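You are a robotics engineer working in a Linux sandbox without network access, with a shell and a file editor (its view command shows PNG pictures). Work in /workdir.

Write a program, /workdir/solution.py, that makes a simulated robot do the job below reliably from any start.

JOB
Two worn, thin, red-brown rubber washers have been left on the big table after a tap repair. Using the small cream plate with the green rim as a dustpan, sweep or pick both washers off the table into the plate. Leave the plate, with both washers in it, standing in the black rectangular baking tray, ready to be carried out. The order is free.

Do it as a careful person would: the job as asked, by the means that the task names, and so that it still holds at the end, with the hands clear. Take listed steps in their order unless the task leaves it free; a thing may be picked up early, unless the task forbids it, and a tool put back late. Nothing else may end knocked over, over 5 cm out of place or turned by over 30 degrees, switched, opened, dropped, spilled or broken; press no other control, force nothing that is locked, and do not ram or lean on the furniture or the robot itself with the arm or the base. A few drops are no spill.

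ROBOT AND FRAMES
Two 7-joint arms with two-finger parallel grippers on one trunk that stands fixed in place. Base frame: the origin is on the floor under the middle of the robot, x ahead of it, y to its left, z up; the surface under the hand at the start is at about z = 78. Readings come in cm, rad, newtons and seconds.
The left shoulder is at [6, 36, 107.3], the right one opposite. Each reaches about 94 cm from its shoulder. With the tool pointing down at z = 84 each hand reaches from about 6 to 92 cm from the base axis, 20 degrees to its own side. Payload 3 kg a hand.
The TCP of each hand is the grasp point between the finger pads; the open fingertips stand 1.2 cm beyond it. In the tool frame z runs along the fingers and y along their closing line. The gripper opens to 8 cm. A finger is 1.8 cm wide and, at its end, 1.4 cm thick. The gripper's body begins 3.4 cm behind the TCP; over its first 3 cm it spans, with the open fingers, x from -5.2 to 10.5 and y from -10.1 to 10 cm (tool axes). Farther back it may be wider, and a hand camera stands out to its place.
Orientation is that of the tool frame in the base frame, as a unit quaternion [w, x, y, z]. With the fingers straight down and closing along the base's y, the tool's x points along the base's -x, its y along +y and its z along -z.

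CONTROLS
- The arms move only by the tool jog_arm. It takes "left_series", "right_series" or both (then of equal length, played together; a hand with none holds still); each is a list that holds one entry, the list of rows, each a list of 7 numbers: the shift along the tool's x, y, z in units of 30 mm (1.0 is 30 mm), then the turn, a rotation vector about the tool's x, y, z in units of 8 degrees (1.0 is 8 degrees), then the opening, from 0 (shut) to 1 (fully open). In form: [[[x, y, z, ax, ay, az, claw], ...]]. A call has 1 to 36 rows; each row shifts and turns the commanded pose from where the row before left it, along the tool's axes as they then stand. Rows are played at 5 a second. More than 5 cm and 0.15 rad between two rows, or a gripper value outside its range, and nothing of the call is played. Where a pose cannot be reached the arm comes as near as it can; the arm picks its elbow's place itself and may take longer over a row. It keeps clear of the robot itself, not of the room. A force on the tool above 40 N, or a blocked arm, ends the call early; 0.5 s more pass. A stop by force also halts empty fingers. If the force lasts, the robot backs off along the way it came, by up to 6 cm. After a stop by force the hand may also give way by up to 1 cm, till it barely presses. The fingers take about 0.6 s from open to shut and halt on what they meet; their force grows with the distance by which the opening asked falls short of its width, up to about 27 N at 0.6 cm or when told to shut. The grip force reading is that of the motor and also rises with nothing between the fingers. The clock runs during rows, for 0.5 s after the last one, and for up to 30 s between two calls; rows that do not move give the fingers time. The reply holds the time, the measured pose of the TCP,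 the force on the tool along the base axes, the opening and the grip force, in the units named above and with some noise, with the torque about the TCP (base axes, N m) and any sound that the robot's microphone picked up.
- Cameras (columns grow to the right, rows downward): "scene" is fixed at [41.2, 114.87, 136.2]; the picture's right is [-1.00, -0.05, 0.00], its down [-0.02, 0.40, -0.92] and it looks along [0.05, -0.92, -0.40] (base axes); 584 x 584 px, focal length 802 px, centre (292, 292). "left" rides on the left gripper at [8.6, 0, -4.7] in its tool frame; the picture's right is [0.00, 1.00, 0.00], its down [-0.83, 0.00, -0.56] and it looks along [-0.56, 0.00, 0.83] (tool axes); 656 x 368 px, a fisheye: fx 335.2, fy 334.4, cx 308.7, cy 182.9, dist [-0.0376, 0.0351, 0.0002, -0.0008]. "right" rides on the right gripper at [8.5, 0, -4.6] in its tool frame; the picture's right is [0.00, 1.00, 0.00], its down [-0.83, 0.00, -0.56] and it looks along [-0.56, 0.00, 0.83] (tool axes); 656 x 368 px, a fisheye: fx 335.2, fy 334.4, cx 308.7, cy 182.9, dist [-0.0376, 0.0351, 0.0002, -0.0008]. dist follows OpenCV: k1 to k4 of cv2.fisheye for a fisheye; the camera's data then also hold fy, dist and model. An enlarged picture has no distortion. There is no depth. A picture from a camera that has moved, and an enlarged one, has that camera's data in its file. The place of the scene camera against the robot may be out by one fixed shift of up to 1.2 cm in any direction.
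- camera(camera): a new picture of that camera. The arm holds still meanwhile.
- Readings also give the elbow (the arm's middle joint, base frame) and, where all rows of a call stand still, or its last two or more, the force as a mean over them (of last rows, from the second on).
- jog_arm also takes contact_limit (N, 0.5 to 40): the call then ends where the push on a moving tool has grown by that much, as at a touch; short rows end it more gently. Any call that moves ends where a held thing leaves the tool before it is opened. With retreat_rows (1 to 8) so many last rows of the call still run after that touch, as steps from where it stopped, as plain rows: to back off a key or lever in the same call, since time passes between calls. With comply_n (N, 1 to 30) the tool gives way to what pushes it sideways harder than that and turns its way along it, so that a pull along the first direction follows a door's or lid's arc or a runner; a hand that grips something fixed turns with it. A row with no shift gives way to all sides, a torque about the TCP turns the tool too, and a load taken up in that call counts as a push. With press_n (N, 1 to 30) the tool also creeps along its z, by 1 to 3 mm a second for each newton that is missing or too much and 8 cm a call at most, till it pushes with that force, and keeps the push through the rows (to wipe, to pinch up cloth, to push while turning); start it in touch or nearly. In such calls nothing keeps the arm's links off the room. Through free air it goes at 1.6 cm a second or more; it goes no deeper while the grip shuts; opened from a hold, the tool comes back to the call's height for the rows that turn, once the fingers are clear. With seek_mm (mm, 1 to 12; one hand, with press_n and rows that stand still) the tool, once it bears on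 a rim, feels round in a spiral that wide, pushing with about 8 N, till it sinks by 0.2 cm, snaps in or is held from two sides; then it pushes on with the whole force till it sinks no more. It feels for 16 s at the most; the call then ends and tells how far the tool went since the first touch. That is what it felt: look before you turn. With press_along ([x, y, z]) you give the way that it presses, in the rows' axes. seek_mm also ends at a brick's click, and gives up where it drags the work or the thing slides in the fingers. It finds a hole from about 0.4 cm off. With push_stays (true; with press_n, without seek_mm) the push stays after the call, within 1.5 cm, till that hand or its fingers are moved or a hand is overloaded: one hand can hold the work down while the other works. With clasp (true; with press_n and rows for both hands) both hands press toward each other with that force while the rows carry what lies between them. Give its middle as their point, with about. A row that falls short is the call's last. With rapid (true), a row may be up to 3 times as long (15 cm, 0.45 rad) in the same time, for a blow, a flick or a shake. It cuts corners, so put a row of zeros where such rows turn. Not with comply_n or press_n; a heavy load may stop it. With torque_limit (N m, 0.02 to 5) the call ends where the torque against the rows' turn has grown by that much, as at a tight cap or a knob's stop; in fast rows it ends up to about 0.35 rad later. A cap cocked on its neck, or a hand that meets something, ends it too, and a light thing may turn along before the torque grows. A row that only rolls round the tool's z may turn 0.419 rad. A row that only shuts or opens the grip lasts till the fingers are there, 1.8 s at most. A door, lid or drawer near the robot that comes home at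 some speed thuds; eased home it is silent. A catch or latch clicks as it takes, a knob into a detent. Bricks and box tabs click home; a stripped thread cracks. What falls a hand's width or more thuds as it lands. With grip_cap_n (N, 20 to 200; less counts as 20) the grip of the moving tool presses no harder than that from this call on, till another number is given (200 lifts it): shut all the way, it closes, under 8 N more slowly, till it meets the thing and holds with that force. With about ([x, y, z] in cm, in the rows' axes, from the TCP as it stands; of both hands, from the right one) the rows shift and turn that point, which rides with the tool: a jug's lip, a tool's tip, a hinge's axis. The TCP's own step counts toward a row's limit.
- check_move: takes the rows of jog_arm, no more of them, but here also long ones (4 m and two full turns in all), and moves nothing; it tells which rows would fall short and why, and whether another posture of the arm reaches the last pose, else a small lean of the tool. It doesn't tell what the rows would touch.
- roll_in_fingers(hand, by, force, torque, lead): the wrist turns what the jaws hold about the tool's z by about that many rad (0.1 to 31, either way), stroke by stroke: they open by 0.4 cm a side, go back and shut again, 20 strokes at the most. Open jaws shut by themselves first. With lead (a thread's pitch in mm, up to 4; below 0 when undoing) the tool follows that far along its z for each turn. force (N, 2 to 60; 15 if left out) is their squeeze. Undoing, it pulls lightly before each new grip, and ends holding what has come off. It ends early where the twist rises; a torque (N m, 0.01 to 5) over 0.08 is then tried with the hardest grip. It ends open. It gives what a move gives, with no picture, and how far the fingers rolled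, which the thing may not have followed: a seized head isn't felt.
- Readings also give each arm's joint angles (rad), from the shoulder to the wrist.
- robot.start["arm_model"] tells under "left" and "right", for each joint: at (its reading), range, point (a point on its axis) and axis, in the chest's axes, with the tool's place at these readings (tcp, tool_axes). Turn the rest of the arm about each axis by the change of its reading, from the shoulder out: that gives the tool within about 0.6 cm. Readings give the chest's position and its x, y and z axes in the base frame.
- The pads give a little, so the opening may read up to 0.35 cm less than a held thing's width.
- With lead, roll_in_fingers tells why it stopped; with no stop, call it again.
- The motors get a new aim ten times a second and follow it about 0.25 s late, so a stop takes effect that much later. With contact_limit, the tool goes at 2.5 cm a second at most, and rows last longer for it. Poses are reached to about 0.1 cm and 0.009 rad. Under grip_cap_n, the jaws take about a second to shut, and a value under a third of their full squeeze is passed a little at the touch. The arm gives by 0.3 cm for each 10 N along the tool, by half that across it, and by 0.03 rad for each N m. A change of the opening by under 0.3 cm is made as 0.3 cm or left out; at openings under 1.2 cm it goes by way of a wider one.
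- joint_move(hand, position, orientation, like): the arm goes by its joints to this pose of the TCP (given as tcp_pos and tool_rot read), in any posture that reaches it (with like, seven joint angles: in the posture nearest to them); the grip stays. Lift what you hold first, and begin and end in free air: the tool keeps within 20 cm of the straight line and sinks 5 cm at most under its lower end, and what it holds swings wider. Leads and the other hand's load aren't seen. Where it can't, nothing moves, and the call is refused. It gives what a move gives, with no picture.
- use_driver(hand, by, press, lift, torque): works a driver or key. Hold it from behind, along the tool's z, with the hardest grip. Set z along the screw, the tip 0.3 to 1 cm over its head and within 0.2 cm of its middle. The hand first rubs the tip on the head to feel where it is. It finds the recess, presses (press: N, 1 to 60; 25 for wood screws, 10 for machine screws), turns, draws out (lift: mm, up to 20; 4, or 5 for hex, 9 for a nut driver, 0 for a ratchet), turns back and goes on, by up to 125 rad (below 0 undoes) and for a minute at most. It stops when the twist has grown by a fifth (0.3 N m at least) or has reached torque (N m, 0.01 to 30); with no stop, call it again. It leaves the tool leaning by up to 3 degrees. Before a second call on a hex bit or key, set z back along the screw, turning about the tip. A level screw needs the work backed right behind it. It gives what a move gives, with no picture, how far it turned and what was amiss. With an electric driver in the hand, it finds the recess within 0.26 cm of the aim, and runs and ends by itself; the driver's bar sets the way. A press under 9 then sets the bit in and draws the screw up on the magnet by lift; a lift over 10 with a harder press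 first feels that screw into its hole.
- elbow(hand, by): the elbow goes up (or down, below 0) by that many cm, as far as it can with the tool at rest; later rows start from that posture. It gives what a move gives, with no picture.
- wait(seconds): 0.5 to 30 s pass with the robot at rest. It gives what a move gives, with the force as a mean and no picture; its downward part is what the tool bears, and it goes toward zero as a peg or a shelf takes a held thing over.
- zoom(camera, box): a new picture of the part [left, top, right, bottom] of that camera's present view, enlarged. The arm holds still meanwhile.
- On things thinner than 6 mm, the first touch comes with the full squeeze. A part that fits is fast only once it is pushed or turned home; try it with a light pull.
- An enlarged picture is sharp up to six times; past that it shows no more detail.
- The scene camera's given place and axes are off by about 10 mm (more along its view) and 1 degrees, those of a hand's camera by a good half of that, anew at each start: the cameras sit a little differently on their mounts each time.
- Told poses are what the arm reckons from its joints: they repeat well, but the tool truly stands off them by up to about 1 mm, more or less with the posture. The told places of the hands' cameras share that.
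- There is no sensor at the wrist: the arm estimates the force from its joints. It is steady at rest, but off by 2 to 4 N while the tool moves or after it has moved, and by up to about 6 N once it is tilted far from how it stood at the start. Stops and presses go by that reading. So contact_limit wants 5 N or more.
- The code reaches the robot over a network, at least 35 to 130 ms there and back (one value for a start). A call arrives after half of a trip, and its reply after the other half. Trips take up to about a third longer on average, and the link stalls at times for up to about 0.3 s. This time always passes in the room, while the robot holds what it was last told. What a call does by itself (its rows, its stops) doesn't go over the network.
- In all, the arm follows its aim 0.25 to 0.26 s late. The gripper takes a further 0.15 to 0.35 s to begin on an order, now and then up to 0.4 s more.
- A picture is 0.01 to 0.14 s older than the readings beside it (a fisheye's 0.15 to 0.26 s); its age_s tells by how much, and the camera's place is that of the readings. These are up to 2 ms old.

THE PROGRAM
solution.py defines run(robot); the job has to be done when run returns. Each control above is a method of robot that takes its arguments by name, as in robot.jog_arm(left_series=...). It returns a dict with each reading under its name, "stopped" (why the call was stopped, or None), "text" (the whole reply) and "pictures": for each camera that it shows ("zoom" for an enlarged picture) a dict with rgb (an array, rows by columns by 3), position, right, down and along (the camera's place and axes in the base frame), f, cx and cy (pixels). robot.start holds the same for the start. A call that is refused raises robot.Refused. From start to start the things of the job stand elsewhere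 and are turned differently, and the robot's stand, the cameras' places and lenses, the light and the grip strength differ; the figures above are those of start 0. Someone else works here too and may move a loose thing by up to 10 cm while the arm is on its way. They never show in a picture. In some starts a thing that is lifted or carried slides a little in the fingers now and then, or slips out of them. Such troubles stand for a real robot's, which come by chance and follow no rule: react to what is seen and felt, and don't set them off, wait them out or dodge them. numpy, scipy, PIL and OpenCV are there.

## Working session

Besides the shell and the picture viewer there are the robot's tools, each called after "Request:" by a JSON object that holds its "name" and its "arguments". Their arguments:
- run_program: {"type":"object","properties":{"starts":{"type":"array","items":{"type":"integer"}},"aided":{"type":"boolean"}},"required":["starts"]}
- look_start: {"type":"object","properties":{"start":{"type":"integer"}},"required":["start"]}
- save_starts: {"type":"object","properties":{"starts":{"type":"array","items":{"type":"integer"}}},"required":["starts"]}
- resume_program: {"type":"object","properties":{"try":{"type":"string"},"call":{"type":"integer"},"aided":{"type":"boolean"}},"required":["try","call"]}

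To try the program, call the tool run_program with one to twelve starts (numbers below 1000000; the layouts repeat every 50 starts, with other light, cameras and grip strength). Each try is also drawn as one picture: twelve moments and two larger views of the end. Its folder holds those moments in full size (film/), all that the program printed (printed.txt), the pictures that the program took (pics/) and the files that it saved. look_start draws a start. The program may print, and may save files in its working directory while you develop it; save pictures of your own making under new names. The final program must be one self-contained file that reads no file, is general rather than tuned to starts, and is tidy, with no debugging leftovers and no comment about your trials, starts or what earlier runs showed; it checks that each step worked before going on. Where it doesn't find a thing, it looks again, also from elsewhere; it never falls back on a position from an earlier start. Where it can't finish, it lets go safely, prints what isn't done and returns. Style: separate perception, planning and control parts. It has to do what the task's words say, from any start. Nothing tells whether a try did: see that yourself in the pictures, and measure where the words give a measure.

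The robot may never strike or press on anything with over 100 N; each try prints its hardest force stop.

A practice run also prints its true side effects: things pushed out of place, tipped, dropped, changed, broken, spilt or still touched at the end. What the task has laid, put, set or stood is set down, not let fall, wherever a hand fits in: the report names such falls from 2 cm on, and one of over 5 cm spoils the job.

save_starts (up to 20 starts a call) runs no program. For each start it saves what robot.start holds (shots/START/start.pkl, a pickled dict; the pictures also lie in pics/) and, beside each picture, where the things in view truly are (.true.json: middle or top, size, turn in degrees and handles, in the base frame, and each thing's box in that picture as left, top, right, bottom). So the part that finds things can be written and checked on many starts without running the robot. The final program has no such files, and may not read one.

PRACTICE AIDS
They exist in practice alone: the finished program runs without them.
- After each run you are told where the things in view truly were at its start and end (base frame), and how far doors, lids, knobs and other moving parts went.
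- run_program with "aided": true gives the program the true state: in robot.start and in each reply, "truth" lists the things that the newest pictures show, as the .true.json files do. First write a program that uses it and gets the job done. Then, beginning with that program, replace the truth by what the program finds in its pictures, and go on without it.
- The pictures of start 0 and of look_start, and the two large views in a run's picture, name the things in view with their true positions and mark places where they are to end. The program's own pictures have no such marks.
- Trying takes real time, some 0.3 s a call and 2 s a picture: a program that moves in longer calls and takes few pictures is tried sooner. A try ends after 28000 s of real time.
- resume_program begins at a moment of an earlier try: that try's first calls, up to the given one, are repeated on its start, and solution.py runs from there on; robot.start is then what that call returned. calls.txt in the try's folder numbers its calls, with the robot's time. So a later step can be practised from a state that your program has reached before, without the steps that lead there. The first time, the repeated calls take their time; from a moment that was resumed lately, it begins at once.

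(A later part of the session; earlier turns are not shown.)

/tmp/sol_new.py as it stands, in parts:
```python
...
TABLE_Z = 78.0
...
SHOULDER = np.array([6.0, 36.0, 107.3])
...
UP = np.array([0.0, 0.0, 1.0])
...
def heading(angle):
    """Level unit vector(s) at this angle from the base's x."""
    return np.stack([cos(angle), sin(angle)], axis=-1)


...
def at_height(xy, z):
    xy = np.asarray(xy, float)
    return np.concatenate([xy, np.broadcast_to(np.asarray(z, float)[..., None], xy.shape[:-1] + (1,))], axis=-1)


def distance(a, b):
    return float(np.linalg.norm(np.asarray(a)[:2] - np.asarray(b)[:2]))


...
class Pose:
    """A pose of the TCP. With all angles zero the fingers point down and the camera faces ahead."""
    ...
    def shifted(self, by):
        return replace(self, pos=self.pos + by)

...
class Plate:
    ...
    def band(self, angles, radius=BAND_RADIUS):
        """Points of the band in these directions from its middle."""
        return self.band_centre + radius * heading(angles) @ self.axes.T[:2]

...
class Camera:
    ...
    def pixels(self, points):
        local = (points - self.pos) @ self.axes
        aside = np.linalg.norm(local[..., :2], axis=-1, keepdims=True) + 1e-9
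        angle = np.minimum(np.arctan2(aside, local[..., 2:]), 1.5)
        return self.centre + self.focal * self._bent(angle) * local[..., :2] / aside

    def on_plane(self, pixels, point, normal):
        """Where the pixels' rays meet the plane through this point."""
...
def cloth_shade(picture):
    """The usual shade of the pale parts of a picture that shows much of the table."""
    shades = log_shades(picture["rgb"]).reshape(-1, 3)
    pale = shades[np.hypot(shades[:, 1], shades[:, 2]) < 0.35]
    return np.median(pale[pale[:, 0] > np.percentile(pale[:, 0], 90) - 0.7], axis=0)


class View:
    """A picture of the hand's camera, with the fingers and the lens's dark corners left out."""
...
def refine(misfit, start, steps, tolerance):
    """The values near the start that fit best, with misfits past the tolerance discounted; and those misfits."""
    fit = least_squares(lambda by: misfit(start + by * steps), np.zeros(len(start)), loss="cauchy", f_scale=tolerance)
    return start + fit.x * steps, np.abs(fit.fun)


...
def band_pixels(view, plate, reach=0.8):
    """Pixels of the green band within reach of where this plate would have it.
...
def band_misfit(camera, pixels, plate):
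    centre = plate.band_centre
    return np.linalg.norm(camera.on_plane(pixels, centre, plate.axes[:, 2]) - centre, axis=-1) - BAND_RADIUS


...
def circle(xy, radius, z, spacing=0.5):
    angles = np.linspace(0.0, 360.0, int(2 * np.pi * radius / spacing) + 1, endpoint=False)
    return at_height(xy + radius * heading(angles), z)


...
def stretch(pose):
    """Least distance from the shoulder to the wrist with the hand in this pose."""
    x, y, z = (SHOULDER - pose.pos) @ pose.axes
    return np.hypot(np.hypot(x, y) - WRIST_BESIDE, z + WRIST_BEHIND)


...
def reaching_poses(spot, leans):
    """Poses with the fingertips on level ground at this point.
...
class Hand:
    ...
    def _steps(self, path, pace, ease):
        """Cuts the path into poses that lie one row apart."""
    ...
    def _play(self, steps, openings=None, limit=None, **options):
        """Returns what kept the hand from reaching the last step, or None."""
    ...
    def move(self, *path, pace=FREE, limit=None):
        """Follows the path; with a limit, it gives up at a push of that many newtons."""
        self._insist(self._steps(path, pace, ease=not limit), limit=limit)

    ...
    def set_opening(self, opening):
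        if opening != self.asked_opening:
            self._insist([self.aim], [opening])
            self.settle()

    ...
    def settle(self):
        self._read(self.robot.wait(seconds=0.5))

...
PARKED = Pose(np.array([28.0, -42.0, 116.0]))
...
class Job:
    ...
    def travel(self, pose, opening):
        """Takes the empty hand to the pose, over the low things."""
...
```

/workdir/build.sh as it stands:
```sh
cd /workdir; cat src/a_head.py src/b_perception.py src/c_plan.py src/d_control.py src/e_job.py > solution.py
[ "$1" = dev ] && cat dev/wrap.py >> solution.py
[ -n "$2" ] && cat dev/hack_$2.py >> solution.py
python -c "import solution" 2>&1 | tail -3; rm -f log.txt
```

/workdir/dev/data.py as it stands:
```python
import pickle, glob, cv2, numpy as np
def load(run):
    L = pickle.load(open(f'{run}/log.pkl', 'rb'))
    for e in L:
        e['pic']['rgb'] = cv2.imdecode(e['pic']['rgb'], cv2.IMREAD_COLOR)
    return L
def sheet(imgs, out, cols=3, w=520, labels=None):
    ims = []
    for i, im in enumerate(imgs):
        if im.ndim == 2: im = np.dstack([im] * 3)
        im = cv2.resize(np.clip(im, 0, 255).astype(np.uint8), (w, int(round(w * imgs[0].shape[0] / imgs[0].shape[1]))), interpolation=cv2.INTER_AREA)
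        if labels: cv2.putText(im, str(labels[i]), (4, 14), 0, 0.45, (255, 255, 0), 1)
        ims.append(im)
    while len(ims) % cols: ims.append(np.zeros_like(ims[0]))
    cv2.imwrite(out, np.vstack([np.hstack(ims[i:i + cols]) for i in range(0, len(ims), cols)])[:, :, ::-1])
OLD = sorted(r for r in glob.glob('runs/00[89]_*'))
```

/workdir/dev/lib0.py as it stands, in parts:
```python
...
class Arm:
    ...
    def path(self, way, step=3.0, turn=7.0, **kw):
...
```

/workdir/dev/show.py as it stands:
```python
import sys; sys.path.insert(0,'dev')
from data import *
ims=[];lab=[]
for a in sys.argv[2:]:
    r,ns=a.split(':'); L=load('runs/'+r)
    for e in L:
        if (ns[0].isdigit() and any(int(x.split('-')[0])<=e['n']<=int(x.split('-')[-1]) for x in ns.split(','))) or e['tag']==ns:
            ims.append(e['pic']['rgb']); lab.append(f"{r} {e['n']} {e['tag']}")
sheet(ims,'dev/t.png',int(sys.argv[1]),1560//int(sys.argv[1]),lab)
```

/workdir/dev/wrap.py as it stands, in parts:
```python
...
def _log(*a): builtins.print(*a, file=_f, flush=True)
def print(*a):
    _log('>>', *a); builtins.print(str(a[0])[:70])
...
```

```bash
cd /workdir; python dev/show.py 2 031_start47:100-123; cat > /tmp/q.py <<'EOF'
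import sys; sys.path[:0]=['dev','/tmp','.']
from data import *
from sol_new import *
L=load('runs/031_start47'); cloth=cloth_shade(L[0]['pic'])
for e in L:
    if e['n'] in (107,123,139):
        v=View(e['pic'], Pose(*e['pose']), e['opening'], e['mount'], cloth)
        t=e['truth']['small plate'][0]['centre']; P=Plate(np.array(t[:2]),78.)
        for reach in (1.6,.6):
            px,share=band_pixels(v,P,reach); m=np.abs(band_misfit(v.camera,px,P))
            print(e['n'],np.round(e['pose'][1:],0),reach,len(px),round(share,2),np.mean(m<.15).round(2),np.percentile(m,[50,75,90]).round(2))
        im=e['pic']['rgb'].copy()
        for q in v.camera.pixels(P.band(np.arange(0,360,3.))): cv2.circle(im,tuple(np.int32(q)),1,(0,0,255),-1)
        for q in px: cv2.circle(im,tuple(np.int32(q)),1,(255,0,0),-1)
        if e['n']==107: cv2.imwrite('dev/m1.png',cv2.resize(np.vstack([im,e['pic']['rgb']]),None,fx=1.6,fy=1.6)[:,:,::-1])
EOF
python /tmp/q.py; grep -h "out of reach" runs/031_start124/log.txt | cut -c1-330
```

```text
107 [-41.  -5.   0.] 1.6 27 0.73 0.93 [0.05 0.07 0.07]
107 [-41.  -5.   0.] 0.6 27 0.73 0.93 [0.05 0.07 0.07]
123 [-41.  -5.  -0.] 1.6 29 0.76 0.9 [0.07 0.1  0.13]
123 [-41.  -5.  -0.] 0.6 29 0.76 0.9 [0.07 0.1  0.13]
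139 [-41.  -4.   0.] 1.6 31 0.78 0.84 [0.05 0.07 0.3 ]
139 [-41.  -4.   0.] 0.6 31 0.78 0.84 [0.05 0.07 0.3 ]
45 do_next_part/fetch_washer/bend_wrist t77 p[32.9, 18.8, 82.8] w2.24 F[0, 0, 0] q[2.9, -0.8, 0.3, 0.0]  !!  | left hand out of reach, approached as far as the arm can: row 1
70 reach_for_washer/travel/bend_wrist t114 p[37.0, 42.4, 82.5] w4.19 F[0, 0, 2] q[2.9, -0.8, 0.3, 0.4]  !!  | left hand out of reach, approached as far as the arm can: row 1
```

View /workdir/dev/m1.png

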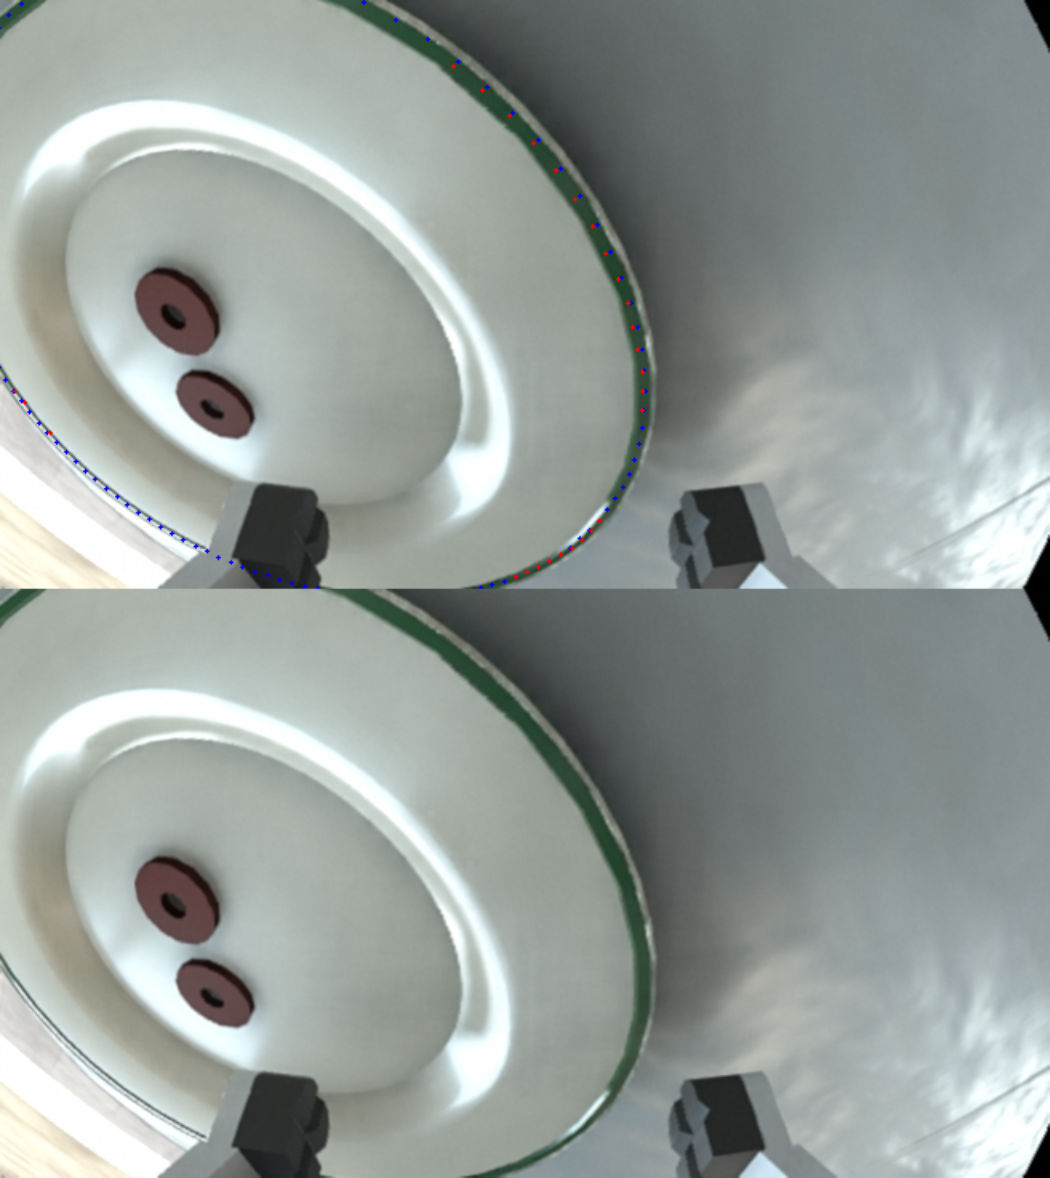

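```bash
cd /workdir; cat > dev/hack_touch.py <<'EOF'

# ---- experiment: touching the table with a folded arm
def run(robot):
    job = Job(robot); hand = job.hand
    job.idle_hand.move(job.idle_hand.aim.shifted([-8.0, 0.0, 3.0]), PARKED)
    hand.move(Pose(np.array([45.0, 30.0, 102.0]))); hand.set_opening(4.2)
    for r, lean in ((33, 0), (30, 0), (28, -12), (26, -12), (26, -20), (23, -20), (21, -20)):
        spot = at_height(SHOULDER[:2] + r * heading(-12.0), TABLE_Z)
        g = next(p for p in reaching_poses(spot, (12, 20)) if p.lean == lean and abs(p.yaw + 12 + 30) < 1)
        try: job.travel(g.shifted(3.2 * UP), 4.2)
        except Setback as s: _log(r, lean, s); continue
        for pace in (0.1, 0.05, 0.03, 0.1, 0.05, 0.03):
            hand.move(g.shifted(0.6 * UP), pace=hand.SLOW); hand.settle()
            t = hand._play(hand._steps([g.shifted(-0.45 * UP)], (pace, 1), False), limit=6.0)
            _log(f"r{r} lean{lean} s{stretch(g):.0f} pace{pace} q6 {hand.wrist_bend:.2f} rise {hand.pose.pos[2] - g.pos[2]:.2f}", (t or '')[:85])
        hand.move(g.shifted(3.2 * UP), pace=hand.SLOW)
EOF
sh build.sh dev touch
cat > dev/close.py <<'EOF'
# close looks at the plate: points found and error of the fit, with a free or a held height
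import sys; sys.path[:0]=['dev','/tmp','.']
from data import *
from sol_new import *
R=[]
for r in sorted(glob.glob('runs/01[89]_*')+glob.glob('runs/02[0-6]_*')+glob.glob('runs/031_*')):
    L=load(r); cloth=cloth_shade(L[0]['pic'])
    for e in L:
        if e['tag'] not in('reach_for_plate','fetch_washer'): continue
        t=e['truth']['small plate'][0]
        if t['tilt']>0 or distance(t['centre'],e['pose'][0])>9: continue
        v=View(e['pic'], Pose(*e['pose']), e['opening'], e['mount'], cloth)
        P=Plate(np.array(t['centre'][:2]),t['centre'][2]-1.2)
        px,share=band_pixels(v,P,0.6); row=[len(px),share]
        ang=np.degrees(np.arctan2(*(v.camera.on_plane(px,P.band_centre,UP)[:,:2]-P.xy).T[::-1]))
        out=e['pose'][0][:2]-P.xy; out/=np.linalg.norm(out)
        for w in (0,1.0,3.0):
            val,m=refine(lambda x:np.append(band_misfit(v.camera,px,Plate(x[:2],x[2])),w*(x[2]-P.base)*0.3),np.array([*P.xy,P.base]),np.ones(3),0.15)
            row+=[(val[:2]-P.xy)@out,distance(val,P.xy),val[2]-P.base]
        R.append((r[5:],e['n'],e['tag'],row))
pickle.dump(R,open('/tmp/close.pkl','wb'))
for tag in ('reach_for_plate','fetch_washer'):
    A=np.array([x[3] for x in R if x[2]==tag]); print(tag,len(A),'points pct',np.percentile(A[:,0],[0,2,5,10,25,50,100]),'share',np.percentile(A[:,1],[0,5,50]).round(2))
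    for i,w in enumerate((0,1,3)):
        for nm,S in (('all',A),('few',A[A[:,0]<36])):
            if len(S): print('  w',w,nm,len(S),'radial mean/sd/max',S[:,2+3*i].mean().round(2),S[:,2+3*i].std().round(2),np.abs(S[:,2+3*i]).max().round(2),'dist max',S[:,3+3*i].max().round(2),'dz',S[:,4+3*i].mean().round(2),S[:,4+3*i].std().round(2))
print([(x[0],x[1],x[3][0]) for x in R if x[3][0]<38 and not x[0].startswith('031_start47')])
EOF
python dev/close.py
```

```text
reach_for_plate 106 points pct [25.   26.1  27.   29.5  41.25 50.   79.  ] share [0.68 0.71 0.96]
  w 0 all 106 radial mean/sd/max 0.0 0.08 0.25 dist max 0.36 dz 0.02 0.07
  w 0 few 15 radial mean/sd/max 0.04 0.01 0.06 dist max 0.2 dz -0.1 0.05
  w 1 all 106 radial mean/sd/max 0.0 0.08 0.25 dist max 0.36 dz 0.02 0.07
  w 1 few 15 radial mean/sd/max 0.04 0.01 0.06 dist max 0.2 dz -0.1 0.05
  w 3 all 106 radial mean/sd/max 0.0 0.08 0.25 dist max 0.36 dz 0.02 0.07
  w 3 few 15 radial mean/sd/max 0.04 0.01 0.06 dist max 0.19 dz -0.09 0.05
fetch_washer 142 points pct [25.   29.82 36.1  42.   54.25 60.   80.  ] share [0.87 0.92 1.  ]
  w 0 all 142 radial mean/sd/max -0.04 0.09 0.25 dist max 0.29 dz 0.03 0.04
  w 0 few 7 radial mean/sd/max -0.14 0.07 0.21 dist max 0.24 dz 0.04 0.07
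  w 1 all 142 radial mean/sd/max -0.04 0.09 0.25 dist max 0.29 dz 0.03 0.04
  w 1 few 7 radial mean/sd/max -0.14 0.07 0.21 dist max 0.24 dz 0.04 0.07
  w 3 all 142 radial mean/sd/max -0.04 0.09 0.25 dist max 0.29 dz 0.03 0.04
  w 3 few 7 radial mean/sd/max -0.13 0.07 0.21 dist max 0.24 dz 0.04 0.06
[('018_start1', 45, 36), ('018_start1', 82, 34), ('018_start12', 45, 29), ('018_start12', 82, 34), ('018_start13', 82, 30), ('018_start14', 45, 27), ('018_start14', 82, 33), ('018_start2', 83, 25), ('024_start64', 132, 37), ('024_start69', 103, 34)]
```

Request:
{"name": "run_program", "arguments": {"starts": [47], "aided": true}}

```text
start 47: the program ran to its end; ended at 329 s after 154 calls; force stops 1, the hardest at 40 N; side effects: none; picture: runs/032_start47/film.png
truly, at the start (base frame, cm): tap washer middle [32.0, 41.0, 78.1], turned 90.0 degrees; small plate middle [33.6, 12.3, 79.2], turned -62.0 degrees; tap washer middle [43.5, 38.7, 78.1], turned -28.0 degrees; baking tray middle [49.3, 59.5, 79.2], turned -91.0 degrees; disc player plug middle [30.5, 85.0, 81.2], turned 90.0 degrees; cork middle [52.9, 35.0, 79.2], turned 90.0 degrees; empty carboy middle [79.5, 18.0, 103.0], turned 148.0 degrees; disc player cord middle [30.4, 97.4, 89.5]
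truly, at the end (base frame, cm): tap washer middle [32.0, 41.0, 78.1], turned 90.0 degrees; small plate middle [33.6, 12.3, 79.2], turned -62.0 degrees; tap washer middle [43.5, 38.7, 78.1], turned -28.0 degrees; baking tray middle [49.3, 59.5, 79.2], turned -91.0 degrees; cork middle [52.9, 35.0, 79.2], turned 90.0 degrees
```

```bash
cd /workdir && cat runs/032_start47/log.txt | tail -60; ls; wc -l src/*.py
```

```text
r33 lean0 s25 pace0.1 q6 0.56 rise -0.05 stopped in row 9 (left hand): the force on the tool changed by as much as was asked; 
r33 lean0 s25 pace0.05 q6 0.56 rise -0.04 stopped in row 15 (left hand): the force on the tool changed by as much as was asked;
r33 lean0 s25 pace0.03 q6 0.56 rise -0.05 stopped in row 25 (left hand): the force on the tool changed by as much as was asked;
r33 lean0 s25 pace0.1 q6 0.56 rise -0.04 stopped in row 9 (left hand): the force on the tool changed by as much as was asked; 
r33 lean0 s25 pace0.05 q6 0.56 rise -0.02 stopped in row 15 (left hand): the force on the tool passed its limit at 40 N (the re
r33 lean0 s25 pace0.03 q6 0.56 rise -0.05 stopped in row 23 (left hand): the force on the tool changed by as much as was asked;
r30 lean0 s22 pace0.1 q6 0.49 rise -0.03 stopped in row 8 (left hand): the force on the tool changed by as much as was asked; 
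r30 lean0 s22 pace0.05 q6 0.49 rise -0.02 stopped in row 15 (left hand): the force on the tool changed by as much as was asked;
r30 lean0 s22 pace0.03 q6 0.49 rise -0.05 stopped in row 22 (left hand): the force on the tool changed by as much as was asked;
r30 lean0 s22 pace0.1 q6 0.49 rise -0.04 stopped in row 9 (left hand): the force on the tool changed by as much as was asked; 
r30 lean0 s22 pace0.05 q6 0.49 rise -0.03 stopped in row 15 (left hand): the force on the tool changed by as much as was asked;
r30 lean0 s22 pace0.03 q6 0.49 rise -0.03 stopped in row 21 (left hand): the force on the tool changed by as much as was asked;
r28 lean-12 s24 pace0.1 q6 0.61 rise -0.04 stopped in row 10 (left hand): the force on the tool changed by as much as was asked;
r28 lean-12 s24 pace0.05 q6 0.61 rise -0.06 stopped in row 13 (left hand): the force on the tool changed by as much as was asked;
r28 lean-12 s24 pace0.03 q6 0.60 rise -0.04 stopped in row 27 (left hand): the force on the tool changed by as much as was asked;
r28 lean-12 s24 pace0.1 q6 0.60 rise -0.05 stopped in row 10 (left hand): the force on the tool changed by as much as was asked;
r28 lean-12 s24 pace0.05 q6 0.60 rise -0.03 stopped in row 18 (left hand): the force on the tool changed by as much as was asked;
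r28 lean-12 s24 pace0.03 q6 0.60 rise -0.03 stopped in row 24 (left hand): the force on the tool changed by as much as was asked;
r26 lean-12 s22 pace0.1 q6 0.56 rise -0.01 stopped in row 10 (left hand): the force on the tool changed by as much as was asked;
r26 lean-12 s22 pace0.05 q6 0.55 rise -0.05 stopped in row 15 (left hand): the force on the tool changed by as much as was asked;
r26 lean-12 s22 pace0.03 q6 0.55 rise -0.02 stopped in row 22 (left hand): the force on the tool changed by as much as was asked;
r26 lean-12 s22 pace0.1 q6 0.55 rise -0.04 stopped in row 10 (left hand): the force on the tool changed by as much as was asked;
r26 lean-12 s22 pace0.05 q6 0.55 rise -0.02 stopped in row 14 (left hand): the force on the tool changed by as much as was asked;
r26 lean-12 s22 pace0.03 q6 0.53 rise -0.02 stopped in row 23 (left hand): the force on the tool changed by as much as was asked;
r26 lean-20 s25 pace0.1 q6 0.70 rise -0.03 stopped in row 9 (left hand): the force on the tool changed by as much as was asked; 
r26 lean-20 s25 pace0.05 q6 0.70 rise -0.01 stopped in row 14 (left hand): the force on the tool changed by as much as was asked;
r26 lean-20 s25 pace0.03 q6 0.69 rise -0.03 stopped in row 23 (left hand): the force on the tool changed by as much as was asked;
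r26 lean-20 s25 pace0.1 q6 0.69 rise -0.04 stopped in row 9 (left hand): the force on the tool changed by as much as was asked; 
r26 lean-20 s25 pace0.05 q6 0.69 rise -0.02 stopped in row 15 (left hand): the force on the tool changed by as much as was asked;
r26 lean-20 s25 pace0.03 q6 0.69 rise -0.02 stopped in row 24 (left hand): the force on the tool changed by as much as was asked;
r23 lean-20 s22 pace0.1 q6 0.65 rise -0.04 stopped in row 9 (left hand): the force on the tool changed by as much as was asked; 
r23 lean-20 s22 pace0.05 q6 0.65 rise -0.01 stopped in row 15 (left hand): the force on the tool changed by as much as was asked;
r23 lean-20 s22 pace0.03 q6 0.63 rise -0.01 stopped in row 23 (left hand): the force on the tool changed by as much as was asked;
r23 lean-20 s22 pace0.1 q6 0.64 rise -0.02 stopped in row 9 (left hand): the force on the tool changed by as much as was asked; 
r23 lean-20 s22 pace0.05 q6 0.64 rise -0.03 stopped in row 15 (left hand): the force on the tool changed by as much as was asked;
r23 lean-20 s22 pace0.03 q6 0.63 rise -0.01 stopped in row 23 (left hand): the force on the tool changed by as much as was asked;
r21 lean-20 s20 pace0.1 q6 0.76 rise -0.02 stopped in row 10 (left hand): the force on the tool changed by as much as was asked;
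r21 lean-20 s20 pace0.05 q6 0.75 rise -0.05 stopped in row 15 (left hand): the force on the tool changed by as much as was asked;
r21 lean-20 s20 pace0.03 q6 0.75 rise -0.01 stopped in row 24 (left hand): the force on the tool changed by as much as was asked;
r21 lean-20 s20 pace0.1 q6 0.75 rise -0.01 stopped in row 9 (left hand): the force on the tool changed by as much as was asked; 
r21 lean-20 s20 pace0.05 q6 0.75 rise -0.00 stopped in row 14 (left hand): the force on the tool changed by as much as was asked;
r21 lean-20 s20 pace0.03 q6 0.75 rise -0.00 stopped in row 21 (left hand): the force on the tool changed by as much as was asked;
build.sh
dev
pics
runs
shots
solution.py
src
src_015
src_017
src_024
src_028
start0
  245 src/a_head.py
  343 src/b_perception.py
  360 src/c_plan.py
  138 src/d_control.py
  348 src/e_job.py
 1434 total
```

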